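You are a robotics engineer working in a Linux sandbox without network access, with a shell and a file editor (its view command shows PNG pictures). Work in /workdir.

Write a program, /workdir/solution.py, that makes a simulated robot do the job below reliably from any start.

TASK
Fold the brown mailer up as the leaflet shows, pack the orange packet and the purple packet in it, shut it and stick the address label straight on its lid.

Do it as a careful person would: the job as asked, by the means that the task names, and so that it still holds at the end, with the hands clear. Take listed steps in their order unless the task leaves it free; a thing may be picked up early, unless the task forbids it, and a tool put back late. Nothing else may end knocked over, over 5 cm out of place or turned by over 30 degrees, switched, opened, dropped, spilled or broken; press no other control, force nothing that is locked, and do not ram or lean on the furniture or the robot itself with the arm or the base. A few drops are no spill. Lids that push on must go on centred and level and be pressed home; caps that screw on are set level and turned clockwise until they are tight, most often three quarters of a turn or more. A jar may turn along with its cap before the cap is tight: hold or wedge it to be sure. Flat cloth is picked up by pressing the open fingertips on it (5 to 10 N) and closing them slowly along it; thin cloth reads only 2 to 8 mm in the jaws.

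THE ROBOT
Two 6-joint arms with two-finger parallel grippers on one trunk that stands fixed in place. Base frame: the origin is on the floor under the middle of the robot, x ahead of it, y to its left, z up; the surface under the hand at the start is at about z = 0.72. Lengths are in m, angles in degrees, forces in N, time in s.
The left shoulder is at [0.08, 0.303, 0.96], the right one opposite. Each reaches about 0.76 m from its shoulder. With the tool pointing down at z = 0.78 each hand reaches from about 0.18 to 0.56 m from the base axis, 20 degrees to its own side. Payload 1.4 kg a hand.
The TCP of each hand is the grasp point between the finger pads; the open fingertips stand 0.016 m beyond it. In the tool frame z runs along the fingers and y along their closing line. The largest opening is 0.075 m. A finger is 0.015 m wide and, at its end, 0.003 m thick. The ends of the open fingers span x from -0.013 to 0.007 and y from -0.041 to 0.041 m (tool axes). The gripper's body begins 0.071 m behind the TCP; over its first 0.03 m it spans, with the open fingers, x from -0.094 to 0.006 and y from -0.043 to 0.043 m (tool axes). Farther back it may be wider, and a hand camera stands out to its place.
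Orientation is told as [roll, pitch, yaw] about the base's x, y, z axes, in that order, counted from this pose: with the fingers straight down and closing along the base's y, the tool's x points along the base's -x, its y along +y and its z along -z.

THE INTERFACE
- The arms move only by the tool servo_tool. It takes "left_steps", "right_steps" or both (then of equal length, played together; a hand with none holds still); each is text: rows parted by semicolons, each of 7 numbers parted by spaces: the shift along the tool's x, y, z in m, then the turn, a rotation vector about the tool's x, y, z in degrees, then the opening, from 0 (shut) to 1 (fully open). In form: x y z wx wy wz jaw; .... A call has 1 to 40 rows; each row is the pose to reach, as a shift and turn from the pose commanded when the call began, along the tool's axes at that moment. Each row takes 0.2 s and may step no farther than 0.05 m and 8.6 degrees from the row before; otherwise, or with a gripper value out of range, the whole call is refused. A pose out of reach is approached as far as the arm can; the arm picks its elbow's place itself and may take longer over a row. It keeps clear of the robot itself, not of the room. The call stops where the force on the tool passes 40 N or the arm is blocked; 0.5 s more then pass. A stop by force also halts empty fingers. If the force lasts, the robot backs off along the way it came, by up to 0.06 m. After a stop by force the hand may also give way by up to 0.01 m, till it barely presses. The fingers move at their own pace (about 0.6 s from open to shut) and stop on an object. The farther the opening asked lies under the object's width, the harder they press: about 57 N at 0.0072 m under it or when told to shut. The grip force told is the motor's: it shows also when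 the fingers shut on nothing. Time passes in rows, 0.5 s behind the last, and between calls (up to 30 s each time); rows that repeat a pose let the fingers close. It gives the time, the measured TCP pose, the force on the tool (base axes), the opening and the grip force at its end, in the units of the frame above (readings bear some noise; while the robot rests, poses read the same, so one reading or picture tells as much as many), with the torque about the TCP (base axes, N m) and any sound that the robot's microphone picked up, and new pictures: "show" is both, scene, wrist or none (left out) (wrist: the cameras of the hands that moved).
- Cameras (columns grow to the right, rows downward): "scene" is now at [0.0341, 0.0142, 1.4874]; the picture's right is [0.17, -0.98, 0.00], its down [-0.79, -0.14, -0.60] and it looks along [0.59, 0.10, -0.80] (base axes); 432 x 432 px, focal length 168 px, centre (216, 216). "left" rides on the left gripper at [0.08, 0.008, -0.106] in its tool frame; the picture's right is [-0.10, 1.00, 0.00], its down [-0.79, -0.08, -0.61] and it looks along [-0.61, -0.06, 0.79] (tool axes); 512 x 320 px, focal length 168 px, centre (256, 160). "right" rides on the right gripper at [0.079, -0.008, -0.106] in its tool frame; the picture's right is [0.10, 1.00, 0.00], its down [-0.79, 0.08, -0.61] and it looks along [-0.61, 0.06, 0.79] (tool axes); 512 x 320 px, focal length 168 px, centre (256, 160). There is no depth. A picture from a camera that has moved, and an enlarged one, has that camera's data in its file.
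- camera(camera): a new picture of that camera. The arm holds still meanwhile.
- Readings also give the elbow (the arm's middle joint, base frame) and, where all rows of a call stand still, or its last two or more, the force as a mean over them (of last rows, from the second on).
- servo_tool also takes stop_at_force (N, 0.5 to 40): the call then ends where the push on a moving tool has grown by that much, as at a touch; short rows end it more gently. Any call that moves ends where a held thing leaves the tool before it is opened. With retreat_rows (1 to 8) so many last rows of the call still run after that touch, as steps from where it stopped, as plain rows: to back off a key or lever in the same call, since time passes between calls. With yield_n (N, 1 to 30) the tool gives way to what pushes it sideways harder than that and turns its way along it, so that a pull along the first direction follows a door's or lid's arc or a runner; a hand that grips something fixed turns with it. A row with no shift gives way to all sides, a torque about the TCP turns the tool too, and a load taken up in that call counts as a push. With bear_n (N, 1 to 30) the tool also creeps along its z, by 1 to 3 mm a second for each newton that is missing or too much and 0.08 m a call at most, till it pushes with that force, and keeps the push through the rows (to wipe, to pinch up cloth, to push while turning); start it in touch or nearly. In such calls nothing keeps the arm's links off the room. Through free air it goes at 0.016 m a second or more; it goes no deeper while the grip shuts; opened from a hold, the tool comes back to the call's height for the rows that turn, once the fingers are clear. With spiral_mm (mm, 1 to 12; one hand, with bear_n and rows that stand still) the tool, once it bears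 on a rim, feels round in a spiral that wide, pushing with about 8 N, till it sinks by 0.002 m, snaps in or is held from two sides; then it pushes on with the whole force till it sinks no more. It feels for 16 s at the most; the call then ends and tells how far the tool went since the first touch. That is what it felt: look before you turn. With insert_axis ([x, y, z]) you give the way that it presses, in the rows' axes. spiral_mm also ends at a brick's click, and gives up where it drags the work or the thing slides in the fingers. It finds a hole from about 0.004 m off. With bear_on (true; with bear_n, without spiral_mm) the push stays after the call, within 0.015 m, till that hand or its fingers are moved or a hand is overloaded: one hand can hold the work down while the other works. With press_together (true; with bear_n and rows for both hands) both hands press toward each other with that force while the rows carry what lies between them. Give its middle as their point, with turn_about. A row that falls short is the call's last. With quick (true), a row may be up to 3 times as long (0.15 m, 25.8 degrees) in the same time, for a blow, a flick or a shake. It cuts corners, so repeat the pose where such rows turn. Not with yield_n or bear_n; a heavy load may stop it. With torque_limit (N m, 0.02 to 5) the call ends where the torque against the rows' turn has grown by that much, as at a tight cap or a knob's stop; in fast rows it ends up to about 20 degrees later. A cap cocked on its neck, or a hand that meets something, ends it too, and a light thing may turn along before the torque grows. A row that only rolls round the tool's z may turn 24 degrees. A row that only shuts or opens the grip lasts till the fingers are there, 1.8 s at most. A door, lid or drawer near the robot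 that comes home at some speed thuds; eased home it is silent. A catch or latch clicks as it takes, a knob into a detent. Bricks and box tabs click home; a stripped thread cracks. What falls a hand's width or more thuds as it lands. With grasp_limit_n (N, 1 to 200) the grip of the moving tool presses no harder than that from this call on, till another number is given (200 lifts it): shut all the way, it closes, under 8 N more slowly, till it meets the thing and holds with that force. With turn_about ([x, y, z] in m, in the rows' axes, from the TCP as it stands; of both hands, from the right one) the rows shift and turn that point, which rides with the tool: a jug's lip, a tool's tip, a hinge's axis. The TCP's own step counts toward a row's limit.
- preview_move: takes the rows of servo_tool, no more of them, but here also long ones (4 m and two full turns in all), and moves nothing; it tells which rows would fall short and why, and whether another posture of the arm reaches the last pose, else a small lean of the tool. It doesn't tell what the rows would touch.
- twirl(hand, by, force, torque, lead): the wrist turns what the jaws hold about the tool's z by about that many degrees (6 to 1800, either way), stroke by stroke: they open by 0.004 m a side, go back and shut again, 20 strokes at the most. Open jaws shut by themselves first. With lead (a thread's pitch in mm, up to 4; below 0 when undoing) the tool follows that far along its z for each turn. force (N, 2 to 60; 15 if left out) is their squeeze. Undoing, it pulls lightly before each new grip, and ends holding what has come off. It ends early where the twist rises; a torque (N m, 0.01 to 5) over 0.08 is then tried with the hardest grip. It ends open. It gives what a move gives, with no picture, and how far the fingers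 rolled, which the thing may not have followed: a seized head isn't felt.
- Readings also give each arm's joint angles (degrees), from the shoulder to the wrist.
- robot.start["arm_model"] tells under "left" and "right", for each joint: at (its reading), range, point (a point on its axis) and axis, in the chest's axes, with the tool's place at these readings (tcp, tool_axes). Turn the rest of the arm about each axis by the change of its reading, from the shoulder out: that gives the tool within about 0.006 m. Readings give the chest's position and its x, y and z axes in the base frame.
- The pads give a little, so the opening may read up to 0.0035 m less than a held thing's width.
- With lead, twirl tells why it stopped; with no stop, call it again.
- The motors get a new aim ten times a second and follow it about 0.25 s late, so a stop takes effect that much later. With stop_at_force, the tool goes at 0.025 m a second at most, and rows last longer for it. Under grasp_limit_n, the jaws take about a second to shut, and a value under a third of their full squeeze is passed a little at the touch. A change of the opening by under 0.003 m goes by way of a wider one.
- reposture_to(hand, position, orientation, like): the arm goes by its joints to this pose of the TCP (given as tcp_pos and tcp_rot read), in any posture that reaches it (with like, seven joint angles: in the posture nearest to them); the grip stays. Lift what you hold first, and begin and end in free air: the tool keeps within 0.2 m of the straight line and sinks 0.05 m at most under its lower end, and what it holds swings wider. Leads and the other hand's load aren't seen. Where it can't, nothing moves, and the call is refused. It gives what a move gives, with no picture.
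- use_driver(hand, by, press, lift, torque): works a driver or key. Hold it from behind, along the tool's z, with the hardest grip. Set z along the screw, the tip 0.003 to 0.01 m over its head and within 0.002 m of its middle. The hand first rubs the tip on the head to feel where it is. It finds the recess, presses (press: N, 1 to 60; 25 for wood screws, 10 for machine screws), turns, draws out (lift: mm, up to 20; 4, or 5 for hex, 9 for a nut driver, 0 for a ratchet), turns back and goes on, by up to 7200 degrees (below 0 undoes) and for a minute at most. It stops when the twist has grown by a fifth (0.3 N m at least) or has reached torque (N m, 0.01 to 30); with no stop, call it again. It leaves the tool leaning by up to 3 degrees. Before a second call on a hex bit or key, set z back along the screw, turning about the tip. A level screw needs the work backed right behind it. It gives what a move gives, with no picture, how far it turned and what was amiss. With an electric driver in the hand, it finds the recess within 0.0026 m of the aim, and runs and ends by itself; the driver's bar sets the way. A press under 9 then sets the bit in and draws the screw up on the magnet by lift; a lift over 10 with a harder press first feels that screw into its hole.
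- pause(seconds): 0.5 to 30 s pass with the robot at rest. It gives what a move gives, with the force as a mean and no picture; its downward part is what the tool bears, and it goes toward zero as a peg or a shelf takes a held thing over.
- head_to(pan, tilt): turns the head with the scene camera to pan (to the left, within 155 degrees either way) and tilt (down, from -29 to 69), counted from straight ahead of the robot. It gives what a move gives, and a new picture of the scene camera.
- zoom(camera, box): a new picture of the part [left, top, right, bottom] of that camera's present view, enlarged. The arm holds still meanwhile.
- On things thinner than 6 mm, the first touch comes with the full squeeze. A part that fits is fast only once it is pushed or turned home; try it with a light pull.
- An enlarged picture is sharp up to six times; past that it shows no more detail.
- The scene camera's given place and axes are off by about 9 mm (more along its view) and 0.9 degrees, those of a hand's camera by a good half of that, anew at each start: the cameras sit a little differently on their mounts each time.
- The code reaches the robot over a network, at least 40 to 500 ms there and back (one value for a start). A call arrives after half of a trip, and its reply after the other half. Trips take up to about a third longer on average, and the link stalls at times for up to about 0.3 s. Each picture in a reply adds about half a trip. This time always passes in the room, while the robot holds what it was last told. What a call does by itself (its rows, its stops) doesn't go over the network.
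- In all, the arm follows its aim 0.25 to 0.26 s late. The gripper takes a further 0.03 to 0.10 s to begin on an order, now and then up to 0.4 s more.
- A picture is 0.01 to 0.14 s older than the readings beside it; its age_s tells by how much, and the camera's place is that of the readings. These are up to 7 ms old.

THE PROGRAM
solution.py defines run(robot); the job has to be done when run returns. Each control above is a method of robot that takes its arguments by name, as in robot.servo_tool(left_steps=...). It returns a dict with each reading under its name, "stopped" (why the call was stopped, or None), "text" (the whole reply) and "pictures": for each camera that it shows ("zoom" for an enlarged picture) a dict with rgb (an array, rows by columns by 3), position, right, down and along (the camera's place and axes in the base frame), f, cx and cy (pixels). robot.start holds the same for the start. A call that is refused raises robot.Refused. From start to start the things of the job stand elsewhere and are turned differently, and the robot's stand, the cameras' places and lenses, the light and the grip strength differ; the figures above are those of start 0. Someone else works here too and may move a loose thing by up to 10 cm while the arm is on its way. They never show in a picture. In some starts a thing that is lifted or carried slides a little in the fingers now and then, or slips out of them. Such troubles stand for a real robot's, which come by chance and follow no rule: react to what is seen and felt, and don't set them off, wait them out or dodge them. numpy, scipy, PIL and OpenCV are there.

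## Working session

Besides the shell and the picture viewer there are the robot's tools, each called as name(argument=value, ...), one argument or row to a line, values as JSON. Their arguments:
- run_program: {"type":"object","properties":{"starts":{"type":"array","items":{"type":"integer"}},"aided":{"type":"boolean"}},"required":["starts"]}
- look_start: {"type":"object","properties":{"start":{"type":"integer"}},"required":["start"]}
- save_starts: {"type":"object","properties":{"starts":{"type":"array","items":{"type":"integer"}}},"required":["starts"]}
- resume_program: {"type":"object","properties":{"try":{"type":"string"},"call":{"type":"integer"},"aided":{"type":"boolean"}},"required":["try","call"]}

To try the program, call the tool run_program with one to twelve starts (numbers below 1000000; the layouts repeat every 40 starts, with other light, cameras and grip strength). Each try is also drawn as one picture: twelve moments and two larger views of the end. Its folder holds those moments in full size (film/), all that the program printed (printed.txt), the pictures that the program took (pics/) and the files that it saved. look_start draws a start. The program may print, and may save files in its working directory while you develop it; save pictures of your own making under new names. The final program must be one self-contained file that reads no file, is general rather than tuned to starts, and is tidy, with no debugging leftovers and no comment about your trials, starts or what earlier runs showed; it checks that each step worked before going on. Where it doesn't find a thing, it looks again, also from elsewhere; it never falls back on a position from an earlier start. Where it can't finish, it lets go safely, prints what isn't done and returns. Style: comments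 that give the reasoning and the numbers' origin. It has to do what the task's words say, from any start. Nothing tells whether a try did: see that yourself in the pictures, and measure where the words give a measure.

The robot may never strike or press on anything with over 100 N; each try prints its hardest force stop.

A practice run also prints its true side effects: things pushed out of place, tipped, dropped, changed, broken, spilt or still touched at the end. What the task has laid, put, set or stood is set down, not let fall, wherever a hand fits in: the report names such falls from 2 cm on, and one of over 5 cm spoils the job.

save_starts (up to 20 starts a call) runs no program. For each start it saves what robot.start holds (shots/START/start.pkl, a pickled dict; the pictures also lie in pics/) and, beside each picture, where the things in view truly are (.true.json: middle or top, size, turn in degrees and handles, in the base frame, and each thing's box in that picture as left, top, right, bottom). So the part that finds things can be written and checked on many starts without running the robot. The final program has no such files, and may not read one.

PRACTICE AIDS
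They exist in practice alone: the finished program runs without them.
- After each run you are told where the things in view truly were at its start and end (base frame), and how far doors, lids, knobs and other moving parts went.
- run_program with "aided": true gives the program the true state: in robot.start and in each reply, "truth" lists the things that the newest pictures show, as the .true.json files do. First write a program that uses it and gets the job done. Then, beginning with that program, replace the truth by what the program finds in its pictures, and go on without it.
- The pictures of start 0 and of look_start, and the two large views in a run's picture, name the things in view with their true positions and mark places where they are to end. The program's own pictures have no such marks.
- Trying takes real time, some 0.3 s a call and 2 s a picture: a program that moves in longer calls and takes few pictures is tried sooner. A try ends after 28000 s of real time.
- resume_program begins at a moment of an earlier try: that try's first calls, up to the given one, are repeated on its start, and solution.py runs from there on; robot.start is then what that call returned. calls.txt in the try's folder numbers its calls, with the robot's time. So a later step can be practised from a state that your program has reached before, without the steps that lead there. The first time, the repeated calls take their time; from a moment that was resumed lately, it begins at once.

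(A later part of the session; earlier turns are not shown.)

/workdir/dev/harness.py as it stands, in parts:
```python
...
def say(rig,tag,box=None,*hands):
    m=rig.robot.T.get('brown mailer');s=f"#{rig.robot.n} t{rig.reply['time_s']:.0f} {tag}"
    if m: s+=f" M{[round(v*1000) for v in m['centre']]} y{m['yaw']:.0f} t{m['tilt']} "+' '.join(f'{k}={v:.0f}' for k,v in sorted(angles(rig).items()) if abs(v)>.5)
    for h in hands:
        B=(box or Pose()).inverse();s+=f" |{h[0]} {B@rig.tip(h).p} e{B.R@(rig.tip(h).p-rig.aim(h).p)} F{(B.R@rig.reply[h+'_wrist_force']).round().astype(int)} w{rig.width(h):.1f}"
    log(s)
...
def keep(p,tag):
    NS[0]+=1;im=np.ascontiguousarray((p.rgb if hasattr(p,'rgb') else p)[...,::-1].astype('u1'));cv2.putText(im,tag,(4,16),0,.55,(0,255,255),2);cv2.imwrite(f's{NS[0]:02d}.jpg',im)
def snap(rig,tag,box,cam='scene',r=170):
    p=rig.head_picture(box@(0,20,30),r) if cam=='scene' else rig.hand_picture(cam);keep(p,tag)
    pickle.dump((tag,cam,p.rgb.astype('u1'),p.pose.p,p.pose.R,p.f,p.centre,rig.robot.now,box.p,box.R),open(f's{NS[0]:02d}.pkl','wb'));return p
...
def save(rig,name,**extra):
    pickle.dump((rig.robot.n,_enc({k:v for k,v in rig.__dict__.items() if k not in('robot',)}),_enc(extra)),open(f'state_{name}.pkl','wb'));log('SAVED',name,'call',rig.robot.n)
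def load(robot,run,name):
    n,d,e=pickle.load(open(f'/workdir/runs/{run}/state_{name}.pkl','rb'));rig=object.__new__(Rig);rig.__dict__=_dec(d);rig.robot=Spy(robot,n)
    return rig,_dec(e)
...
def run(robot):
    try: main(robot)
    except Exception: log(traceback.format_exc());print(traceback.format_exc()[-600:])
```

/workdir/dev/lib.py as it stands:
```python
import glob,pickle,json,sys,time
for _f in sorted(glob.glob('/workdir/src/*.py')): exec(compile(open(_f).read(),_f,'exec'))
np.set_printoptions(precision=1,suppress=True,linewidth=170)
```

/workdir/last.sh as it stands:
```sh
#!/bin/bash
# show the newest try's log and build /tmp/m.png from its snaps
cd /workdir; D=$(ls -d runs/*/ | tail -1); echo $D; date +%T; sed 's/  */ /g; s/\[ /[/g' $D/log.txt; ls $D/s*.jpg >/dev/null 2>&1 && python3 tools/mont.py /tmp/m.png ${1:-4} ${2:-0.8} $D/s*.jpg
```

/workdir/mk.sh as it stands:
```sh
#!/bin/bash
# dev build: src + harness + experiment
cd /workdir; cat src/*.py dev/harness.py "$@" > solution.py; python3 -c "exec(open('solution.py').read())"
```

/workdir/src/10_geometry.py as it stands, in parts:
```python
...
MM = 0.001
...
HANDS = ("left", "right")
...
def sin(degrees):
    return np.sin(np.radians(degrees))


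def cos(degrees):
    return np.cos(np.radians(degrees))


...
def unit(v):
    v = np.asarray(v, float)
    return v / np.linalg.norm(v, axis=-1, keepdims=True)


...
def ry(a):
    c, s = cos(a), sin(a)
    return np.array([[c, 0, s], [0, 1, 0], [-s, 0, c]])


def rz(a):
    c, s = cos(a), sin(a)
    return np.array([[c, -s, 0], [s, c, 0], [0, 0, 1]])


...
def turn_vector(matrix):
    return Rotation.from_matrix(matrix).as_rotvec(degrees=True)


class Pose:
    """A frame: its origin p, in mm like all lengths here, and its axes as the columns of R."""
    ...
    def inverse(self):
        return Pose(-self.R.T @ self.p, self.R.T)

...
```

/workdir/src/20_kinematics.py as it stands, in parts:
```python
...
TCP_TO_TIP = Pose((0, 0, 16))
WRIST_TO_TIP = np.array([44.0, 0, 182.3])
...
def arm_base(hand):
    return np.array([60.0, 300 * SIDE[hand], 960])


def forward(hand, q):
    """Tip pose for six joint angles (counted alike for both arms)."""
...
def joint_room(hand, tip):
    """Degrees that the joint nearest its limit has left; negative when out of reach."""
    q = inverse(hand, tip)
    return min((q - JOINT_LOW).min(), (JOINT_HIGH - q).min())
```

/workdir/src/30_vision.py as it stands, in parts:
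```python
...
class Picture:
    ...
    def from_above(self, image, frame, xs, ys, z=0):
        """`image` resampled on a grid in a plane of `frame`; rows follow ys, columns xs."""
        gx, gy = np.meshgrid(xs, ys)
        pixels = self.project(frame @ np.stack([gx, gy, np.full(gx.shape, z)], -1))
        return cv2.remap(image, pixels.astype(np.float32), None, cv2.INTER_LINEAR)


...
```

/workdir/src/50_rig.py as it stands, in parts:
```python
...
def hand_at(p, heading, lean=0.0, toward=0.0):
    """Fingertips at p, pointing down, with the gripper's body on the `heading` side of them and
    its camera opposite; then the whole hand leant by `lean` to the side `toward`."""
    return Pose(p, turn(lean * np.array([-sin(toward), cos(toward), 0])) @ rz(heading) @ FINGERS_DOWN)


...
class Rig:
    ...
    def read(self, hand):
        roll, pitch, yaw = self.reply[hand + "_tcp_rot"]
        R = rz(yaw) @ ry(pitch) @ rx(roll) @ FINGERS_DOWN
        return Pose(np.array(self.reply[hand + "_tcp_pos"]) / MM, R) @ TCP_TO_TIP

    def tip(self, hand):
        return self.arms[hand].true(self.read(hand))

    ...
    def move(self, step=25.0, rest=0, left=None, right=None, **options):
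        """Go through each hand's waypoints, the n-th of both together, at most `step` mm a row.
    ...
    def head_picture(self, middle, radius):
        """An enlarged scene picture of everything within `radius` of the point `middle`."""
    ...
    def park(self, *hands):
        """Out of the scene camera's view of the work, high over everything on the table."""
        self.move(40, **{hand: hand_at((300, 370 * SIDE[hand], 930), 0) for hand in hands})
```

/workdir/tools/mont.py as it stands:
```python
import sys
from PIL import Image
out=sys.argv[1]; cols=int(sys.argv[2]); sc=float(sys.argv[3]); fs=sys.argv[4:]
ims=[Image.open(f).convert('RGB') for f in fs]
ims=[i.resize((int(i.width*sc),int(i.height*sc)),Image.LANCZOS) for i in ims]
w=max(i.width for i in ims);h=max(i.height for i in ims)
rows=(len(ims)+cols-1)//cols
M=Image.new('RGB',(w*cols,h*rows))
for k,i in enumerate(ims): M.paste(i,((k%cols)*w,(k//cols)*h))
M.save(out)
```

```bash
/workdir/last.sh 3 1
```

```text
runs/007_start1/
15:44:58
#27 t47 z5 M[414, -24, 721] y-91 t0 |l [1.3 -1.3 7.5] e[1.3 -1.3 2.5] F[0 -1 2] w74.8
#28 t48 z2 M[414, -24, 721] y-91 t0 |l [1.1 -1.2 3.6] e[1.1 -1.2 1.6] F[-3 -4 2] w74.8
#29 t49 z-1 M[414, -24, 721] y-91 t0 |l [0.8 -1.1 2.8] e[0.8 -1.1 3.8] F[-4 -6 7] w74.7
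#30 t50 z-4 M[414, -24, 721] y-91 t0 |l [0.6 -1.1 2. ] e[0.6 -1.1 6. ] F[-4 -6 11] w74.7
#31 t52 drag M[412, -14, 721] y-91 t0 |l [14.9 12. 3.5] e[14.9 12. 7.5] F[6 3 4] w74.7
#32 t54 up M[410, -10, 722] y-91 t0 |l [-0.5 -1.2 39.1] e[-0.5 -1.2 -0.9] F[3 3 -4] w74.8
[412.8 -15.5 720.8] -90.99 348
 ! 34 right hand out of reach: row 17 (row 17: the arm would meet the robot's body; short by 0.018 m and 0.0 degrees)
 ! 35 right hand out of reach: row 1 (row 1: the arm would meet the robot's body; short by 0.004 m and 0.0 degrees)
#35 t60 hold M[410, -10, 722] y-91 t0 |l [-61. 0.2 34.2] e[-1. 0.2 44.2] F[0 0 2] w74.8 |r [43.5 -124.4 115. ] e[0. 0. 0.] F[3 -1 6] w0.0
SAVED hold call 35
 ! 36 right hand out of reach: row 1 (row 1: the arm would meet the robot's body; short by 0.023 m and 0.0 degrees)
Traceback (most recent call last):
 File "solution.py", line 541, in run
 try: main(robot)
 ~~~~^^^^^^^
 File "solution.py", line 558, in main
 for z in(3,1,-1): rig.move(right=hr(-125,z));say(rig,f'z{z}',B,'right')
 ~~~~~~~~^^^^^^^^^^^^^^^^^^
 File "solution.py", line 385, in move
 stopped = self.send({hand: path[first:first + 40] for hand, path in rows.items()}, options)
 File "solution.py", line 538, in _send2
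 return _send(s,rows,o)
 File "solution.py", line 401, in send
 self.reply = self.robot.servo_tool(**steps, **options)
 ~~~~~~~~~~~~~~~~~~~~~^^^^^^^^^^^^^^^^^^^^
 File "solution.py", line 501, in f
 if not l.startswith(('left_','right_','time_s','chest','head pan')) and 'joints allow' not in l: log(' !',s.n,l.replace(', approached as far as the arm can','')[:200]);s.bad=s.__dict__.get('bad',0)+('out of reach' in l);assert s.bad<3
 ^^^^^^^
AssertionError
```

```bash
cd /workdir; sed -i "s/except Exception: log(traceback.format_exc());print(traceback.format_exc()\[-600:\])/except Exception as e: log('EXC',repr(e),[(f.name,f.line[:60]) for f in traceback.extract_tb(e.__traceback__)[1:5]])/" dev/harness.py
cat > dev/e2.py <<'E'
def prev(rig,**kw):
    st={}
    for h,P in kw.items():
        sh=rig.arms[h].command.inverse()@P@TCP_TO_TIP.inverse()
        st[h+'_steps']=' '.join('%.5f'%v for v in [*(sh.p+TCP_TO_TIP.p)*MM,*turn_vector(sh.R),0])
    return rig.robot.preview_move(**st)
def main(robot):
    rig,e=load(robot,'006_start1','cal');B=e['B'];rng=np.random.default_rng(0);D=[];S=[]
    def some(n,lo,hi,tag):
        while n:
            P=B@hand_at(rng.uniform(lo,hi),rng.uniform(30,240),rng.uniform(0,65 if tag==0 else 40),rng.uniform(200,420))
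            if joint_room('right',P)<4: continue
            n-=1;r=prev(rig,right=P);D.append((tag,P.p,P.R,r['text'],rig.read('left').p,rig.read('left').R))
    rig.move(40,right=(B@hand_at((170,0,120),135,20,315),0))
    some(150,(-100,-170,0),(200,0,120),0)
    h=lambda x,y,z:B@hand_at((x-40,y,z),45,20,225)
    rig.move(40,left=[(h(0,0,60),0),h(0,0,12)])
    some(200,(-40,-70,0),(100,70,60),1)
    for p in[(0,0,-5),(0,0,-15),(10,0,-15),(20,0,-15),(0,0,-15),(-20,0,-15),(0,20,-15),(0,-20,-15),(-20,20,-15),(20,-20,-15),(20,20,-15),(-20,-20,-15),(0,0,-10)]:
        rig.move(5,rest=3,left=h(*p));S.append((inverse('left',rig.arms['left'].command),inverse('left',rig.read('left')),rig.reply['left_wrist_force'],rig.reply['left_ft_torque']));say(rig,str(p),B,'left')
    pickle.dump((D,S),open('d.pkl','wb'))
    rig.move(left=h(0,0,60));rig.park('right')
    rig.move(left=hand_at((400,30,900),0,75,90))
    p=rig.head_picture(np.array((400,110,920.)),130);keep(p,'side')
    T=rig.tip('left');im=p.from_above(p.rgb,T@Pose(R=np.c_[Z,X,Y]),np.arange(-220,20,.4),np.arange(-120,120,.4));keep(im,'rect')
E
./mk.sh dev/e2.py
```

```text
(no output)
```

resume_program(
  try="006_start1",
  call=25,
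  aided=true,
)

```text
start 1: the program ran to its end; ended at 196 s after 369 calls; force stops 0; side effects: none; picture: runs/008_start1/film.png
truly, at the start (base frame, m): brown mailer middle [0.414, -0.024, 0.721], turned -91.0 degrees; orange packet middle [0.505, 0.259, 0.728], turned 54.0 degrees; brown mailer inside top [0.418, -0.024, 0.723], turned -91.0 degrees; purple packet middle [0.601, 0.2, 0.728], turned 85.0 degrees; address label middle [0.459, -0.368, 0.795], turned -84.0 degrees; brown mailer right front ear middle [0.333, -0.125, 0.721], turned to -0.0 degrees (shut 90.0, open 0.0); pin cap middle [0.38, 0.535, 0.738], turned -47.0 degrees; brown mailer right wall top middle [0.412, -0.166, 0.721], turned to 0.0 degrees (shut 90.0, open 0.0); brown mailer right outer wall middle [0.412, -0.135, 0.721], turned to -0.0 degrees (shut 90.0, open 0.0); brown mailer right inner wall middle [0.411, -0.196, 0.721], turned to 0.0 degrees (shut 90.0, open 0.0); brown mailer front wall middle [0.334, -0.023, 0.721], turned to 0.0 degrees (shut 90.0, open 0.0); wooden hub middle [0.39, 0.615, 0.746], turned -118.0 degrees; axle cap middle [0.445, 0.534, 0.742], turned 81.0 degrees; brown mailer right back ear middle [0.491, -0.128, 0.721], turned to 0.0 degrees (shut 90.0, open 0.0); bobbin cradle middle [0.465, 0.58, 0.73], turned -90.0 degrees; brown mailer back wall middle [0.494, -0.025, 0.721], turned to -0.0 degrees (shut 90.0, open 0.0)
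truly, at the end (base frame, m): brown mailer middle [0.414, -0.024, 0.722], turned -91.0 degrees; orange packet middle [0.505, 0.259, 0.728], turned 54.0 degrees; brown mailer inside top [0.418, -0.024, 0.723], turned -91.0 degrees; purple packet middle [0.601, 0.2, 0.728], turned 85.0 degrees; address label middle [0.459, -0.368, 0.795], turned -84.0 degrees; brown mailer left outer wall middle [0.416, 0.087, 0.722], turned to 0.1 degrees (shut 90.0, open 0.0); brown mailer left front ear middle [0.337, 0.08, 0.722], turned to 0.0 degrees (shut 90.0, open 0.0); brown mailer left wall top middle [0.416, 0.118, 0.722], turned to -0.0 degrees (shut 90.0, open 0.0); brown mailer front wall middle [0.334, -0.023, 0.722], turned to 0.0 degrees (shut 90.0, open 0.0); brown mailer left inner wall middle [0.417, 0.148, 0.722], turned to -0.0 degrees (shut 90.0, open 0.0); brown mailer left back ear middle [0.494, 0.077, 0.722], turned to 0.0 degrees (shut 90.0, open 0.0); brown mailer back wall middle [0.494, -0.025, 0.722], turned to 0.0 degrees (shut 90.0, open 0.0); brown mailer left lid wing middle [0.575, 0.065, 0.722], turned to 0.0 degrees (shut 90.0, open 0.0); brown mailer right outer wall middle [0.412, -0.135, 0.722], turned to 0.0 degrees (shut 90.0, open 0.0); brown mailer right front ear middle [0.334, -0.126, 0.722], turned to 0.0 degrees (shut 90.0, open 0.0); brown mailer lid middle [0.573, -0.027, 0.722], turned to -0.0 degrees (shut 90.0, open 0.0)
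truly, parts that move: brown mailer right front ear turns from 90 (shut) to 0 (open) degrees: -0 at the start, -0 to -0 on the way, 0 at the end; brown mailer right wall top turns from 90 (shut) to 0 (open) degrees: 0 at the start, 0 to 0 on the way, -0 at the end; brown mailer right outer wall turns from 90 (shut) to 0 (open) degrees: -0 at the start, -0 to -0 on the way, 0 at the end; brown mailer right inner wall turns from 90 (shut) to 0 (open) degrees: 0 at the start, 0 to 0 on the way, -0 at the end; brown mailer front wall turns from 90 (shut) to 0 (open) degrees: 0 at the start, 0 to 0 on the way, 0 at the end; brown mailer right back ear turns from 90 (shut) to 0 (open) degrees: 0 at the start, 0 to 0 on the way, -0 at the end; brown mailer back wall turns from 90 (shut) to 0 (open) degrees: -0 at the start, -0 to -0 on the way, 0 at the end; brown mailer left inner wall turns from 90 (shut) to 0 (open) degrees: 0 at the start, 0 to 0 on the way, -0 at the end
```

```bash
cd /workdir; ./last.sh 2 1; cat > /tmp/a.py <<'E'
exec(open('dev/lib.py').read())
import collections,re
D,S=pickle.load(open('runs/008_start1/d.pkl','rb'))
for k,v in collections.Counter((d[0],re.sub(r'-?[\d.]+','#',d[3])[:230]) for d in D).most_common(8): print(v,k)
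E_=[];T=[]
for qc,qm,F,M in S:
    P=forward('left',qm)@TCP_TO_TIP.inverse();J=[]
    for j in range(6):
        Q=forward('left',qm+np.eye(6)[j]*.01)@TCP_TO_TIP.inverse();J.append(np.r_[(Q.p-P.p)*MM/np.radians(.01),turn_vector(Q.R@P.R.T)/.01])
    E_.append(np.radians(qm-qc));T.append(np.array(J)@np.r_[F,M])
E_=np.array(E_);T=np.array(T)
for j in range(6): c=np.polyfit(E_[:,j],T[:,j],1);print(j,c.round(2),np.std(T[:,j]-np.polyval(c,E_[:,j])).round(2),np.ptp(T[:,j]).round(1))
E
python3 /tmp/a.py
```

```text
runs/008_start1/
15:47:30
#378 t156 (0, 0, -5) M[414, -24, 721] y-91 t0 |l [-40.1 -1.5 1.2] e[-0.1 -1.5 6.2] F[-4 -6 12] w0.1
#379 t158 (0, 0, -15) M[414, -24, 721] y-91 t0 |l [-40.8 -2.6 -2.1] e[-0.8 -2.6 12.9] F[-4 -5 31] w0.1
#380 t160 (10, 0, -15) M[414, -24, 721] y-91 t0 |l [-38.6 -4.3 -2.9] e[-8.6 -4.3 12.1] F[-7 -7 31] w0.1
#381 t162 (20, 0, -15) M[414, -24, 721] y-91 t0 |l [-37.7 -4.5 -2.8] e[-17.7 -4.5 12.2] F[-9 -6 32] w0.1
#382 t165 (0, 0, -15) M[414, -24, 721] y-91 t0 |l [-40.7 -1.9 -1.4] e[-0.7 -1.9 13.6] F[-2 -4 30] w0.1
#383 t167 (-20, 0, -15) M[414, -24, 721] y-91 t0 |l [-42.8 -0.9 -0.7] e[17.2 -0.9 14.3] F[1 -4 27] w0.1
#384 t169 (0, 20, -15) M[414, -24, 721] y-91 t0 |l [-41.1 -1. -2.2] e[-1.1 -21. 12.8] F[-5 -9 31] w0.1
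#385 t172 (0, -20, -15) M[414, -24, 721] y-91 t0 |l [-37.8 -4.4 0.1] e[2.2 15.6 15.1] F[-3 -1 25] w0.1
#386 t176 (-20, 20, -15) M[414, -24, 721] y-91 t0 |l [-43.6 0.8 -1.5] e[16.4 -19.2 13.5] F[-1 -11 29] w0.1
#387 t180 (20, -20, -15) M[414, -24, 721] y-91 t0 |l [-36.5 -4.8 -0.6] e[-16.5 15.2 14.4] F[-8 -1 28] w0.1
#388 t183 (20, 20, -15) M[414, -24, 721] y-91 t0 |l [-39.7 -1.2 -3.4] e[-19.7 -21.2 11.6] F[-5 -6 32] w0.1
#389 t186 (-20, -20, -15) M[414, -24, 721] y-91 t0 |l [-42. -2.1 0.1] e[18. 17.9 15.1] F[1 -1 21] w0.1
#390 t189 (0, 0, -10) M[414, -24, 721] y-91 t0 |l [-39. -1.9 -0.1] e[1. -1.9 9.9] F[-5 -7 23] w0.1
132 (0, 'every row is in reach')
103 (1, 'right hand would fall short: row # (row #: the arm would meet the other arm; short by # m and # degrees; no clear posture reaches the last pose from here; it does with the tool turned by [#, #, #] degrees about the base axes)')
60 (1, 'every row is in reach')
33 (1, 'right hand would fall short: row # (row #: the arm would meet the other arm; short by # m and # degrees; no clear posture reaches the last pose from here)')
18 (0, "right hand would fall short: row # (row #: the arm would meet the robot's body; short by # m and # degrees; no clear posture reaches the last pose from here; it does with the tool turned by [#, #, #] degrees about the base axes)")
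4 (1, 'right hand would fall short: row # (row #: the arm would meet the other arm; short by # m and # degrees; another posture of the arm reaches the last pose)')
0 [269.5  -0. ] 0.28 5.0
1 [473.2   1.9] 0.86 8.2
2 [205.2  -0.7] 1.0 5.0
3 [14.9 -0. ] 0.49 3.0
4 [14.9  0. ] 0.1 2.9
5 [9.8 0. ] 0.03 1.0
```

View /tmp/m.png

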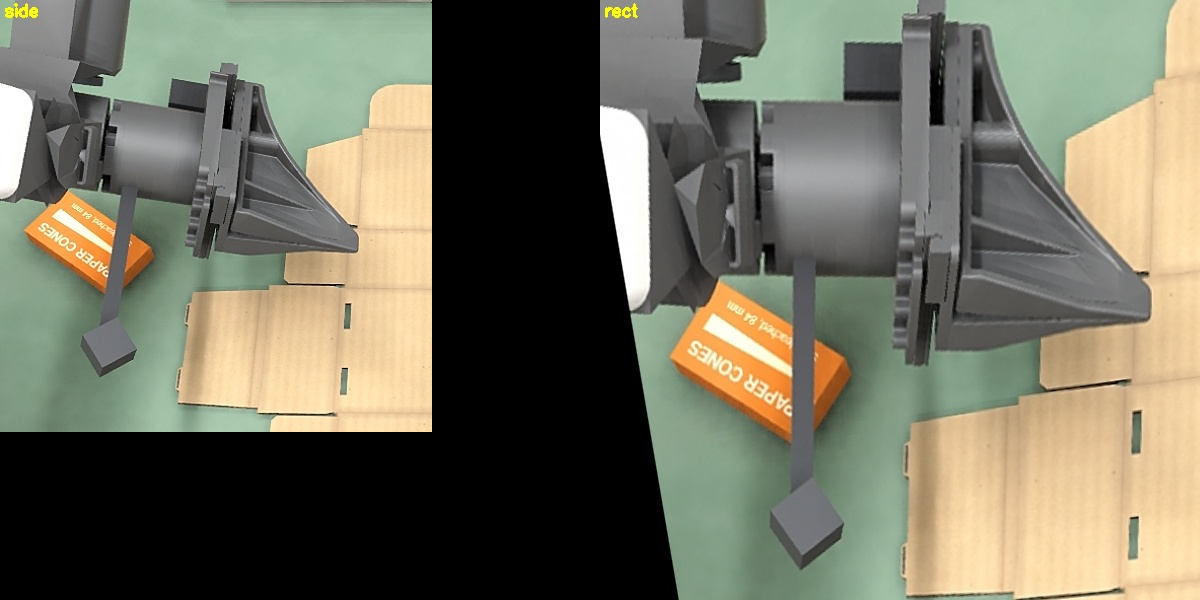

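```bash
cd /workdir; cat > dev/handmodel.py <<'E'
# offline: point clouds of the hand for clearance checks
from scipy.spatial import cKDTree
def _box(lo,hi,s=8):
    g=np.stack(np.meshgrid(*[np.linspace(a,b,max(2,int((b-a)/s)+1)) for a,b in zip(lo,hi)]),-1).reshape(-1,3)
    return g[((g==lo)|(g==hi)).any(1)]
def _cyl(a,b,r):
    a=np.array(a,float);b=np.array(b,float);d=unit(b-a);u=unit(np.cross(d,(.3,.5,.81)));v=np.cross(d,u)
    return np.array([a+(b-a)*t+r*(u*cos(k)+v*sin(k)) for t in np.linspace(0,1,int(np.linalg.norm(b-a)/8)+2) for k in range(0,360,20)]+[a,b])
def finger_pts(op):
    P=[]
    for z in np.linspace(0,-80,21):
        x1=np.interp(-z,[0,80],[6,8]);x0=np.interp(-z,[0,42,66,80],[-6,-50,-92,-92]);y0=op/2-z*.05;y1=op/2+np.interp(-z,[0,26,60,80],[3.3,8.6,25,30])
        for x in np.linspace(x0,x1,int((x1-x0)/6)+2):
            for y in(y0,y1,-y0,-y1):P.append((x,y,z))
    return np.array(P)
BODY=np.vstack([_box((-94,-43,-100),(6,43,-83)),_cyl((-44,0,-100),(-44,0,-205),30),_box((-94,-15,-122),(-70,15,-100))])
CAM=np.vstack([_box((74,-18,-148),(102,18,-120)),_cyl((-14,0,-137),(80,0,-137),5)])
def arm_parts(h,T,op=0):
    q=inverse(h,T);b=arm_base(h);R=rz(q[0]);e=b+R@(20*X+ry(q[1])@(0,0,264));Rf=R@ry(q[1]+q[2]);w=e+Rf@(245,0,60);Rw=R@ry(q[1]+q[2]+q[3])
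    return dict(finger=T@finger_pts(op),body=T@BODY,cam=T@CAM,fore=_cyl(e+Rf@(40,0,55),w,32),w4=Pose(w,Rw)@_cyl((0,-35,0),(0,35,0),30),w5=Pose(w,Rw)@_cyl((74,0,30),(74,0,88),30))
def gap(A,B):
    return min((cKDTree(a).query(b)[0].min(),k,l) for k,a in A.items() for l,b in B.items())
E
cat > /tmp/a.py <<'E'
exec(open('dev/lib.py').read());exec(open('dev/handmodel.py').read())
D,S=pickle.load(open('runs/008_start1/d.pkl','rb'))
o=[];o2=[]
for tag,p,R,t,pl,Rl in D:
    A=arm_parts('right',Pose(p,R))
    if tag==0:
        P=np.vstack(list(A.values()));d=np.hypot(P[:,0],P[:,1]);o.append((d.min(),'body' in t,P[d.argmin()]))
    else:
        B=arm_parts('left',Pose(pl,Rl));o2.append((*gap(A,B),'no clear' in t))
print(' '.join(f"{a:.0f}{'B'+str(c.round()) if b and a>100 else 'B' if b else ''}" for a,b,c in sorted(o,key=lambda x:x[0])[:40]))
print(' '.join(f"{a:.0f}{k[0]}{l[0]}{'X' if b else ''}" for a,k,l,b in sorted(o2) if not b and a<45 or b and a>8))
E
python3 /tmp/a.py
```

```text
80B 89B 95B 105B[105. -10. 798.] 106 110 116 118B[ 98. -66. 885.] 129B[113. -63. 866.] 132 137B[136. -16. 827.] 139B[128. -55. 980.] 142 142B[ 137.  -37. 1149.] 149 150 156 157 160B[156.  37. 853.] 160 162 162B[ 121. -108.  734.] 163B[149. -64. 764.] 163B[152. -60. 846.] 164 165 168 169 170 174 176B[156. -81. 823.] 177 180 181 183 184 186 187 188 188
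0bf 1ff 1ff 1bb 1ff 1bf 1cb 1cb 1ff 1bf 1fb 1bb 2fb 2bb 2fb 2fb 2bb 2cw 3bb 3fb 3fb 4bb 4bb 6fb 6bb 9bb 10bf 11bb 12cw 12bb 13fb 13bb 14bf 16cb 16bb 16bf 17bb 18bb 19bb 21wb 21fb 21bb 23bb 24bb 24bf 24bb 25cb 26bb 27ww 33bb 34ww 34bb 38bb 39bb 40bb 40wb 43bb
```

```bash
cd /workdir; cat > /tmp/a.py <<'E'
exec(open('dev/lib.py').read());exec(open('dev/handmodel.py').read())
import re
np.set_printoptions(precision=0)
D,S=pickle.load(open('runs/008_start1/d.pkl','rb'))
o=[]
for tag,p,R,t,pl,Rl in D:
    if tag: continue
    T=Pose(p,R);q=inverse('right',T);W=T@-WRIST_TO_TIP
    o.append((q[2],'B '+re.search(r'short by ([\d.]+)',t)[1] if 'body' in t else '-',q,W))
for a in sorted(o,key=lambda x:-x[0])[:32]: print(*a[1:])
E
python3 /tmp/a.py | sed 's/  */ /g;s/\. / /g'
```

```text
B 0.03 [ 49 -14 79 -15 -22 77.] [ 164 -179 962.]
- [ 24 15 74 -25 19 90.] [ 228 -224 904.]
B 0.032 [ 5 20 74 -32 26 12.] [ 249 -284 895.]
B 0.009 [ 61 38 73 -80 -27 18.] [ 165 -112 878.]
B 0.029 [ 14 40 72 -69 48 36.] [ 261 -251 862.]
- [ 41 -13 72 0 -28 94.] [ 194 -184 976.]
B 0.046 [ 43 6 71 -17 -10 86.] [ 202 -166 931.]
- [ 28 7 71 -27 -14 -102.] [ 244 -201 937.]
- [ 11 27 70 -49 5 70.] [ 277 -256 891.]
- [ 10 -21 69 17 6 60.] [ 221 -272 995.]
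- [ 27 -10 69 -5 29 -108.] [ 232 -211 979.]
B 0.02 [ 45 5 68 -15 -37 68.] [ 209 -153 944.]
- [ 30 4 67 -35 11 -1.] [ 262 -184 966.]
- [ 32 -1 66 -12 9 60.] [ 244 -186 966.]
B 0.027 [12 12 66 -9 32 11.] [ 265 -256 922.]
- [ 28 3 63 0 0 -30.] [ 251 -198 954.]
B 0.013 [ 54 11 63 -17 -51 33.] [ 200 -111 937.]
- [ 33 16 61 -12 -37 46.] [ 261 -171 920.]
B 0.039 [ 77 26 60 -48 -30 -57.] [120 -36 913.]
- [ 25 26 60 -42 6 37.] [ 303 -188 907.]
- [ 50 19 59 -52 5 -37.] [242 -86 948.]
- [ 1 14 59 2 41 -60.] [ 292 -295 929.]
- [ 1 27 59 -24 47 -12.] [ 314 -297 890.]
- [ 43 -9 58 14 -13 78.] [ 222 -152 1009.]
- [ 42 20 54 10 -20 -106.] [ 239 -136 917.]
- [ 56 29 54 -12 -29 -40.] [207 -84 886.]
- [ 63 18 52 3 -52 -47.] [181 -65 932.]
- [ 28 -1 52 31 -3 -11.] [ 261 -193 1000.]
- [ 50 23 51 -0 -18 -33.] [233 -93 911.]
- [ 24 17 50 14 21 -38.] [ 297 -193 939.]
- [ 29 43 50 -38 27 73.] [ 314 -157 847.]
B 0.033 [ 60 25 49 11 -60 76.] [192 -74 908.]
```

```bash
cd /workdir; cat > /tmp/a.py <<'E'
exec(open('dev/lib.py').read());exec(open('dev/handmodel.py').read())
import re,itertools
D,S=pickle.load(open('runs/008_start1/d.pkl','rb'))
A=[(np.vstack(list(arm_parts('right',Pose(p,R)).values())),'body' in t,t) for tag,p,R,t,pl,Rl in D if tag==0]
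y=np.array([a[1] for a in A]);res=[]
for z0 in range(700,920,10):
  for z1 in range(z0+20,1100,10):
    m=np.array([P[(P[:,2]>z0)&(P[:,2]<z1),0].min(initial=999) for P,_,_ in A])
    for t in range(100,200,3): res.append((((m<t)!=y).sum(),z0,z1,t))
print(sorted(res)[:8])
_,z0,z1,t=min(res);m=np.array([P[(P[:,2]>z0)&(P[:,2]<z1),0].min(initial=999) for P,_,_ in A])
print([(int(m[i]),re.search(r'short by ([\d.]+)',A[i][2])[1] if y[i] else 0) for i in np.argsort(m)[:30]])
E
python3 /tmp/a.py
```

```text
[(np.int64(0), 740, 850, 166), (np.int64(0), 750, 850, 166), (np.int64(0), 760, 850, 166), (np.int64(0), 770, 850, 166), (np.int64(0), 780, 850, 166), (np.int64(0), 790, 850, 166), (np.int64(1), 700, 850, 166), (np.int64(1), 710, 850, 166)]
[(103, '0.03'), (104, '0.081'), (122, '0.039'), (124, '0.009'), (126, '0.046'), (127, '0.032'), (130, '0.029'), (131, '0.027'), (135, '0.025'), (138, '0.027'), (138, '0.033'), (143, '0.023'), (144, '0.014'), (144, '0.013'), (147, '0.02'), (148, '0.014'), (150, '0.008'), (164, '0.004'), (168, 0), (172, 0), (174, 0), (178, 0), (179, 0), (181, 0), (185, 0), (186, 0), (188, 0), (189, 0), (192, 0), (193, 0)]
```

```bash
cd /workdir
cat > dev/e1.py <<'E'
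def main(robot):
    rig,e=load(robot,'006_start1','cal');B=e['B']
    hl=lambda z:B@hand_at((-60,0,z),0,25,180)
    hr=lambda y,z:B@hand_at((45,y,z),180,35,280)
    rig.move(left=[hl(40),hl(10)],right=[(hr(-120,120),0),hr(-120,20)])
    rig.move(4,left=hl(-10),right=hr(-120,6));say(rig,'hold',B,*HANDS)
    save(rig,'hold',B=B)
    for z in(2,-1): rig.move(right=hr(-120,z));say(rig,f'z{z}',B,'right')
    for y in(-108,-102,-96,-90): rig.move(3,right=hr(y,-1-(y+108)*.5));say(rig,f'y{y}',B,'right')
    snap(rig,'push',B,'right')
    for a in(4,8,12,20,30,45):
        rig.move(3,right=hr(-52.5-54*cos(a)+15,54*sin(a)-9));say(rig,f'a{a}',B,'right')
    snap(rig,'45',B,'right');snap(rig,'45',B,'left')
    save(rig,'a45',B=B)
E
./mk.sh dev/e1.py
```

```text
(no output)
```

resume_program(
  try="006_start1",
  call=25,
  aided=true,
)

```text
start 1: the program ran to its end; ended at 70 s after 17 calls; force stops 2, the hardest at 40 N; side effects: ord mailer is still touched; picture: runs/009_start1/film.png
truly, at the start (base frame, m): brown mailer middle [0.414, -0.024, 0.721], turned -91.0 degrees; orange packet middle [0.505, 0.259, 0.728], turned 54.0 degrees; brown mailer inside top [0.418, -0.024, 0.723], turned -91.0 degrees; purple packet middle [0.601, 0.2, 0.728], turned 85.0 degrees; address label middle [0.459, -0.368, 0.795], turned -84.0 degrees; brown mailer right front ear middle [0.333, -0.125, 0.721], turned to -0.0 degrees (shut 90.0, open 0.0); pin cap middle [0.38, 0.535, 0.738], turned -47.0 degrees; brown mailer right wall top middle [0.412, -0.166, 0.721], turned to 0.0 degrees (shut 90.0, open 0.0); brown mailer right outer wall middle [0.412, -0.135, 0.721], turned to -0.0 degrees (shut 90.0, open 0.0); brown mailer right inner wall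 middle [0.411, -0.196, 0.721], turned to 0.0 degrees (shut 90.0, open 0.0); brown mailer front wall middle [0.334, -0.023, 0.721], turned to 0.0 degrees (shut 90.0, open 0.0); wooden hub middle [0.39, 0.615, 0.746], turned -118.0 degrees; axle cap middle [0.445, 0.534, 0.742], turned 81.0 degrees; brown mailer right back ear middle [0.491, -0.128, 0.721], turned to 0.0 degrees (shut 90.0, open 0.0); bobbin cradle middle [0.465, 0.58, 0.73], turned -90.0 degrees; brown mailer back wall middle [0.494, -0.025, 0.721], turned to -0.0 degrees (shut 90.0, open 0.0)
truly, at the end (base frame, m): brown mailer middle [0.414, -0.024, 0.721], turned -91.0 degrees; orange packet middle [0.505, 0.259, 0.728], turned 54.0 degrees; brown mailer inside top [0.418, -0.024, 0.723], turned -91.0 degrees; purple packet middle [0.601, 0.2, 0.728], turned 85.0 degrees; brown mailer left outer wall middle [0.416, 0.087, 0.722], turned to 0.0 degrees (shut 90.0, open 0.0); brown mailer front wall middle [0.334, -0.023, 0.722], turned to 0.0 degrees (shut 90.0, open 0.0); brown mailer right front ear middle [0.334, -0.126, 0.722], turned to -0.0 degrees (shut 90.0, open 0.0); brown mailer left wall top middle [0.416, 0.118, 0.722], turned to -0.0 degrees (shut 90.0, open 0.0); brown mailer left back ear middle [0.494, 0.078, 0.722], turned to 0.0 degrees (shut 90.0, open 0.0); brown mailer left front ear middle [0.337, 0.08, 0.722], turned to 0.0 degrees (shut 90.0, open 0.0); brown mailer left inner wall middle [0.416, 0.148, 0.722], turned to -0.0 degrees (shut 90.0, open 0.0); brown mailer back wall middle [0.494, -0.025, 0.722], turned to 0.0 degrees (shut 90.0, open 0.0); brown mailer right outer wall middle [0.412, -0.135, 0.722], turned to 0.0 degrees (shut 90.0, open 0.0); brown mailer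 right wall top middle [0.412, -0.166, 0.722], turned to -0.0 degrees (shut 90.0, open 0.0); brown mailer right inner wall middle [0.411, -0.196, 0.722], turned to -0.0 degrees (shut 90.0, open 0.0); brown mailer left lid wing middle [0.574, 0.066, 0.722], turned to -0.0 degrees (shut 90.0, open 0.0)
truly, parts that move: brown mailer right front ear turns from 90 (shut) to 0 (open) degrees: -0 at the start, -0 to -0 on the way, -0 at the end; brown mailer right wall top turns from 90 (shut) to 0 (open) degrees: 0 at the start, 0 to 0 on the way, -0 at the end; brown mailer right outer wall turns from 90 (shut) to 0 (open) degrees: -0 at the start, -0 to -0 on the way, 0 at the end; brown mailer right inner wall turns from 90 (shut) to 0 (open) degrees: 0 at the start, 0 to 0 on the way, -0 at the end; brown mailer front wall turns from 90 (shut) to 0 (open) degrees: 0 at the start, 0 to 0 on the way, 0 at the end; brown mailer right back ear turns from 90 (shut) to 0 (open) degrees: 0 at the start, 0 to 0 on the way, 0 at the end; brown mailer back wall turns from 90 (shut) to 0 (open) degrees: -0 at the start, -0 to -0 on the way, 0 at the end; brown mailer left inner wall turns from 90 (shut) to 0 (open) degrees: 0 at the start, 0 to 0 on the way, -0 at the end
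```

```bash
/workdir/last.sh 3 .8
```

```text
runs/009_start1/
15:49:17
#27 t49 hold M[414, -24, 721] y-91 t0 |l [-61.3 -0.4 -0.2] e[-1.3 -0.4 9.8] F[-5 -8 23] w74.7 |r [44.6 -121.4 6.2] e[-0.4 -1.4 0.2] F[0 -1 4] w0.1
SAVED hold call 27
#28 t50 z2 M[414, -24, 721] y-91 t0 |r [45.1 -121.5 2.1] e[0.1 -1.5 0.1] F[2 -2 3] w0.1
#29 t51 z-1 M[414, -24, 721] y-91 t0 |r [44.3 -121. -0.3] e[-0.7 -1. 0.7] F[1 -2 3] w0.1
#30 t53 y-108 M[414, -24, 721] y-91 t0 |r [46.4 -119.5 -5.7] e[1.4 -11.5 -4.7] F[0 -15 13] w0.1
 ! 31 stops so far: 1, the hardest at 40 N
 ! 31 stopped in row 3 (right hand): the force on the tool passed its limit at 40 N (the readings are from after the stop); the commanded pose is now the measured one
#31 t54 y-102 M[414, -24, 721] y-91 t0 |r [47.2 -124.6 -10. ] e[0. 0. 0.] F[0 -1 2] w0.1
 ! 32 stops so far: 1, the hardest at 40 N
#32 t57 y-96 M[414, -24, 721] y-91 t0 |r [50.2 -118.8 -15.7] e[5.2 -22.8 -8.7] F[0 -25 21] w0.1
 ! 33 stops so far: 2, the hardest at 40 N
 ! 33 stopped in row 3 (right hand): the force on the tool passed its limit at 40 N (the readings are from after the stop); the commanded pose is now the measured one
#33 t58 y-90 M[414, -24, 722] y-91 t0 |r [51.9 -123.3 -20.3] e[0. 0. 0.] F[1 -1 0] w0.1
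 ! 35 stops so far: 2, the hardest at 40 N
#35 t62 a4 M[414, -24, 722] y-91 t0 |r [53.1 -118.4 -19. ] e[8.1 -27.1 -13.7] F[-2 -20 11] w0.1
 ! 36 stops so far: 2, the hardest at 40 N
#36 t63 a8 M[414, -24, 722] y-91 t0 |r [52.5 -118.6 -18.2] e[7.5 -27.7 -16.7] F[-4 -14 -1] w0.1
 ! 37 stops so far: 2, the hardest at 40 N
#37 t64 a12 M[414, -24, 721] y-91 t0 |r [51.8 -118.8 -16.8] e[6.8 -28.5 -19.1] F[-5 -8 -12] w0.1
 ! 38 stops so far: 2, the hardest at 40 N
#38 t66 a20 M[414, -24, 721] y-91 t0 |r [52.7 -118.5 -11.6] e[7.7 -30.3 -21.1] F[-1 -10 -12] w0.1
 ! 39 stops so far: 2, the hardest at 40 N
#39 t67 a30 M[414, -24, 721] y-91 t0 |r [53.3 -118.2 -3.9] e[8.3 -33.9 -21.9] F[0 -11 -13] w0.1
 ! 40 stops so far: 2, the hardest at 40 N
#40 t69 a45 M[414, -24, 721] y-91 t0 |r [43.8 -78.5 27. ] e[-1.2 -2.8 -2.2] F[-3 1 -4] w0.1
SAVED a45 call 42
```

```bash
cd /workdir; cat >> src/20_kinematics.py <<'E'
JOINT_STIFFNESS = np.array([220, 220, 220, 15, 15, 10.0])      # N m per radian, measured by pushing


def pushing(hand, tip, force):
    """The pose to command so that the soft joints leave the tips at `tip`, pushing with `force` N."""
    q = inverse(hand, tip)
    here = forward(hand, q).p
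    levers = np.array([forward(hand, q + nudge).p - here for nudge in 0.01 * np.eye(6)]) / np.radians(0.01)
    return forward(hand, q + np.degrees(levers @ force * MM / JOINT_STIFFNESS))


E
sed -i "s/and 'joints allow' not in l:/and 'joints allow' not in l and 'stops so far' not in l:/" dev/harness.py
cat > dev/e1.py <<'E'
def main(robot):
    rig,e=load(robot,'006_start1','cal');B=e['B']
    hl=lambda z,F=(0,0,0):pushing('left',B@hand_at((-40,0,z),0,25,180),B.R@F)
    hr=lambda x,z,F=(0,0,0):pushing('right',B@hand_at((x,0,z),90,50,0),B.R@F)
    rig.move(left=[hl(40),hl(10)],right=[(hr(210,120),0),hr(210,20)])
    rig.move(4,left=hl(3,(0,0,-20)),right=hr(210,0,(0,0,-2)));say(rig,'hold',B,*HANDS)
    save(rig,'hold',B=B)
    for f in(0,3,6,10): rig.move(3,right=hr(198,0,(-f,0,-2)));say(rig,f'f{f}',B,'right')
    snap(rig,'push',B,'right')
    for a in(2,4,8,12,20,30,45):
        rig.move(3,right=hr(83+114*cos(a),114*sin(a),(-5*cos(a),0,-5*sin(a))));say(rig,f'a{a}',B,'right')
    snap(rig,'45',B,'right');snap(rig,'45',B,'left');say(rig,'')
    save(rig,'a45',B=B)
E
./mk.sh dev/e1.py
```

```text
(no output)
```

resume_program(
  try="006_start1",
  call=25,
  aided=true,
)

```text
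start 1: the program ran to its end; ended at 85 s after 16 calls; force stops 9, the hardest at 45 N; side effects: ord mailer is still touched; picture: runs/010_start1/film.png
truly, at the start (base frame, m): brown mailer middle [0.414, -0.024, 0.721], turned -91.0 degrees; orange packet middle [0.505, 0.259, 0.728], turned 54.0 degrees; brown mailer inside top [0.418, -0.024, 0.723], turned -91.0 degrees; purple packet middle [0.601, 0.2, 0.728], turned 85.0 degrees; address label middle [0.459, -0.368, 0.795], turned -84.0 degrees; brown mailer right front ear middle [0.333, -0.125, 0.721], turned to -0.0 degrees (shut 90.0, open 0.0); pin cap middle [0.38, 0.535, 0.738], turned -47.0 degrees; brown mailer right wall top middle [0.412, -0.166, 0.721], turned to 0.0 degrees (shut 90.0, open 0.0); brown mailer right outer wall middle [0.412, -0.135, 0.721], turned to -0.0 degrees (shut 90.0, open 0.0); brown mailer right inner wall middle [0.411, -0.196, 0.721], turned to 0.0 degrees (shut 90.0, open 0.0); brown mailer front wall middle [0.334, -0.023, 0.721], turned to 0.0 degrees (shut 90.0, open 0.0); wooden hub middle [0.39, 0.615, 0.746], turned -118.0 degrees; axle cap middle [0.445, 0.534, 0.742], turned 81.0 degrees; brown mailer right back ear middle [0.491, -0.128, 0.721], turned to 0.0 degrees (shut 90.0, open 0.0); bobbin cradle middle [0.465, 0.58, 0.73], turned -90.0 degrees; brown mailer back wall middle [0.494, -0.025, 0.721], turned to -0.0 degrees (shut 90.0, open 0.0)
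truly, at the end (base frame, m): brown mailer middle [0.414, -0.024, 0.721], turned -91.0 degrees; orange packet middle [0.505, 0.259, 0.728], turned 54.0 degrees; brown mailer inside top [0.418, -0.024, 0.723], turned -91.0 degrees; purple packet middle [0.601, 0.2, 0.728], turned 85.0 degrees; address label middle [0.46, -0.368, 0.795], turned -84.0 degrees; brown mailer left outer wall middle [0.415, 0.087, 0.722], turned to 0.0 degrees (shut 90.0, open 0.0); brown mailer left front ear middle [0.337, 0.08, 0.722], turned to 0.0 degrees (shut 90.0, open 0.0); brown mailer right inner wall middle [0.411, -0.196, 0.722], turned to -0.0 degrees (shut 90.0, open 0.0); brown mailer left wall top middle [0.416, 0.118, 0.722], turned to -0.0 degrees (shut 90.0, open 0.0); brown mailer right wall top middle [0.412, -0.166, 0.722], turned to -0.0 degrees (shut 90.0, open 0.0); brown mailer front wall middle [0.334, -0.023, 0.722], turned to 0.0 degrees (shut 90.0, open 0.0); brown mailer left back ear middle [0.494, 0.078, 0.722], turned to 0.0 degrees (shut 90.0, open 0.0); brown mailer right outer wall middle [0.412, -0.135, 0.722], turned to 0.0 degrees (shut 90.0, open 0.0); brown mailer back wall middle [0.494, -0.025, 0.721], turned to 0.0 degrees (shut 90.0, open 0.0); brown mailer left inner wall middle [0.416, 0.148, 0.722], turned to -0.0 degrees (shut 90.0, open 0.0); brown mailer right back ear middle [0.491, -0.128, 0.721], turned to 0.0 degrees (shut 90.0, open 0.0)
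truly, parts that move: brown mailer right front ear turns from 90 (shut) to 0 (open) degrees: -0 at the start, -0 to -0 on the way, 0 at the end; brown mailer right wall top turns from 90 (shut) to 0 (open) degrees: 0 at the start, 0 to 0 on the way, -0 at the end; brown mailer right outer wall turns from 90 (shut) to 0 (open) degrees: -0 at the start, -0 to -0 on the way, 0 at the end; brown mailer right inner wall turns from 90 (shut) to 0 (open) degrees: 0 at the start, 0 to 0 on the way, -0 at the end; brown mailer front wall turns from 90 (shut) to 0 (open) degrees: 0 at the start, 0 to 0 on the way, 0 at the end; brown mailer right back ear turns from 90 (shut) to 0 (open) degrees: 0 at the start, 0 to 0 on the way, 0 at the end; brown mailer back wall turns from 90 (shut) to 0 (open) degrees: -0 at the start, -0 to -0 on the way, 0 at the end; brown mailer left inner wall turns from 90 (shut) to 0 (open) degrees: 0 at the start, 0 to 0 on the way, -0 at the end
```

```bash
/workdir/last.sh 3 .8
```

```text
runs/010_start1/
15:50:45
 ! 26 stopped in row 21 (right hand): the force on the tool passed its limit at 40 N (the readings are from after the stop); the commanded pose is now the measured one
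 ! 27 stopped in row 11 (right hand): the force on the tool passed its limit at 44 N (the readings are from after the stop); the commanded pose is now the measured one
#27 t50 hold M[413, -24, 721] y-91 t0 |l [-49.8 -9.9 3.5] e[0. 0. 0.] F[-2 -3 4] w74.8 |r [201.7 0.1 55.5] e[0. 0. 0.] F[3 -2 12] w3.3
SAVED hold call 27
 ! 28 stopped in row 10 (right hand): the force on the tool passed its limit at 43 N (the readings are from after the stop); the commanded pose is now the measured one
#28 t53 f0 M[413, -24, 721] y-91 t0 |r [197.1 -1.5 61.8] e[0. 0. 0.] F[2 -5 11] w0.0
 ! 29 stopped in row 11 (right hand): the force on the tool passed its limit at 45 N (the readings are from after the stop); the commanded pose is now the measured one
#29 t56 f3 M[413, -24, 721] y-91 t0 |r [194.1 -3.8 64.1] e[0. 0. 0.] F[1 -6 13] w0.0
 ! 30 stopped in row 11 (right hand): the force on the tool passed its limit at 45 N (the readings are from after the stop); the commanded pose is now the measured one
#30 t59 f6 M[414, -24, 721] y-91 t0 |r [191.1 -5.3 66.6] e[0. 0. 0.] F[1 -5 11] w0.0
 ! 31 stopped in row 11 (right hand): the force on the tool passed its limit at 43 N (the readings are from after the stop); the commanded pose is now the measured one
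#31 t62 f10 M[414, -24, 721] y-91 t0 |r [187.8 -6.8 69.2] e[0. 0. 0.] F[2 -7 11] w0.0
 ! 33 stopped in row 12 (right hand): the force on the tool passed its limit at 44 N (the readings are from after the stop); the commanded pose is now the measured one
#33 t66 a2 M[414, -24, 721] y-91 t0 |r [183.9 -9.4 71.5] e[0. 0. 0.] F[0 -4 9] w0.0
 ! 34 stopped in row 16 (right hand): the force on the tool passed its limit at 43 N (the readings are from after the stop); the commanded pose is now the measured one
#34 t69 a4 M[414, -24, 721] y-91 t0 |r [178.9 -12.5 68.2] e[0. 0. 0.] F[1 -5 9] w0.0
 ! 35 stopped in row 17 (right hand): the force on the tool passed its limit at 40 N (the readings are from after the stop); the commanded pose is now the measured one
#35 t74 a8 M[414, -24, 721] y-91 t0 |r [177.5 -15.1 62.7] e[0. 0. 0.] F[2 -1 6] w0.0
#36 t77 a12 M[414, -24, 721] y-91 t0 |r [179.8 -14.1 50.4] e[-7.9 -12.9 22.9] F[3 -11 26] w0.0
#37 t79 a20 M[414, -24, 721] y-91 t0 |r [182. -6.7 42. ] e[-2.4 -5.7 0.9] F[1 2 0] w0.0
#38 t81 a30 M[414, -24, 721] y-91 t0 |r [179.4 0.1 50. ] e[1.8 0.9 -6.9] F[2 4 -2] w0.0
#39 t84 a45 M[414, -24, 721] y-91 t0 |r [163.8 0.8 70. ] e[1.6 1.2 -7.3] F[1 5 -2] w0.0
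#41 t84 M[414, -24, 721] y-91 t0 
SAVED a45 call 41
```

```bash
cd /workdir; sed -i "s/+('out of reach' in l);assert/+('out of reach' in l)+3*('passed its limit' in l);assert/" dev/harness.py
cat > dev/e1.py <<'E'
def main(robot):
    rig,e=load(robot,'006_start1','cal');B=e['B']
    hr=lambda z,F=(0,0,0):pushing('right',B@hand_at((40,0,z),180,25,0),B.R@F)
    hl=lambda x,z,F=(0,0,0):pushing('left',B@hand_at((-x,0,z),90,50,180),B.R@F)
    rig.move(right=[hr(40),hr(10)],left=[(hl(210,120),0),hl(210,20)])
    rig.move(4,right=hr(3),left=hl(210,0,(0,0,-2)));rig.move(4,right=hr(3,(0,0,-20)));say(rig,'hold',B,*HANDS)
    save(rig,'hold',B=B)
    for f in(0,3,6,10): rig.move(3,left=hl(198,0,(f,0,-2)));say(rig,f'f{f}',B,'left')
    snap(rig,'push',B,'left')
    for a in(2,4,8,12,20,30,45):
        rig.move(3,left=hl(83+114*cos(a),114*sin(a),(5*cos(a),0,-5*sin(a))));say(rig,f'a{a}',B,'left')
    snap(rig,'45',B,'right');snap(rig,'45',B,'left');say(rig,'')
    save(rig,'a45',B=B)
E
./mk.sh dev/e1.py
```

```text
(no output)
```

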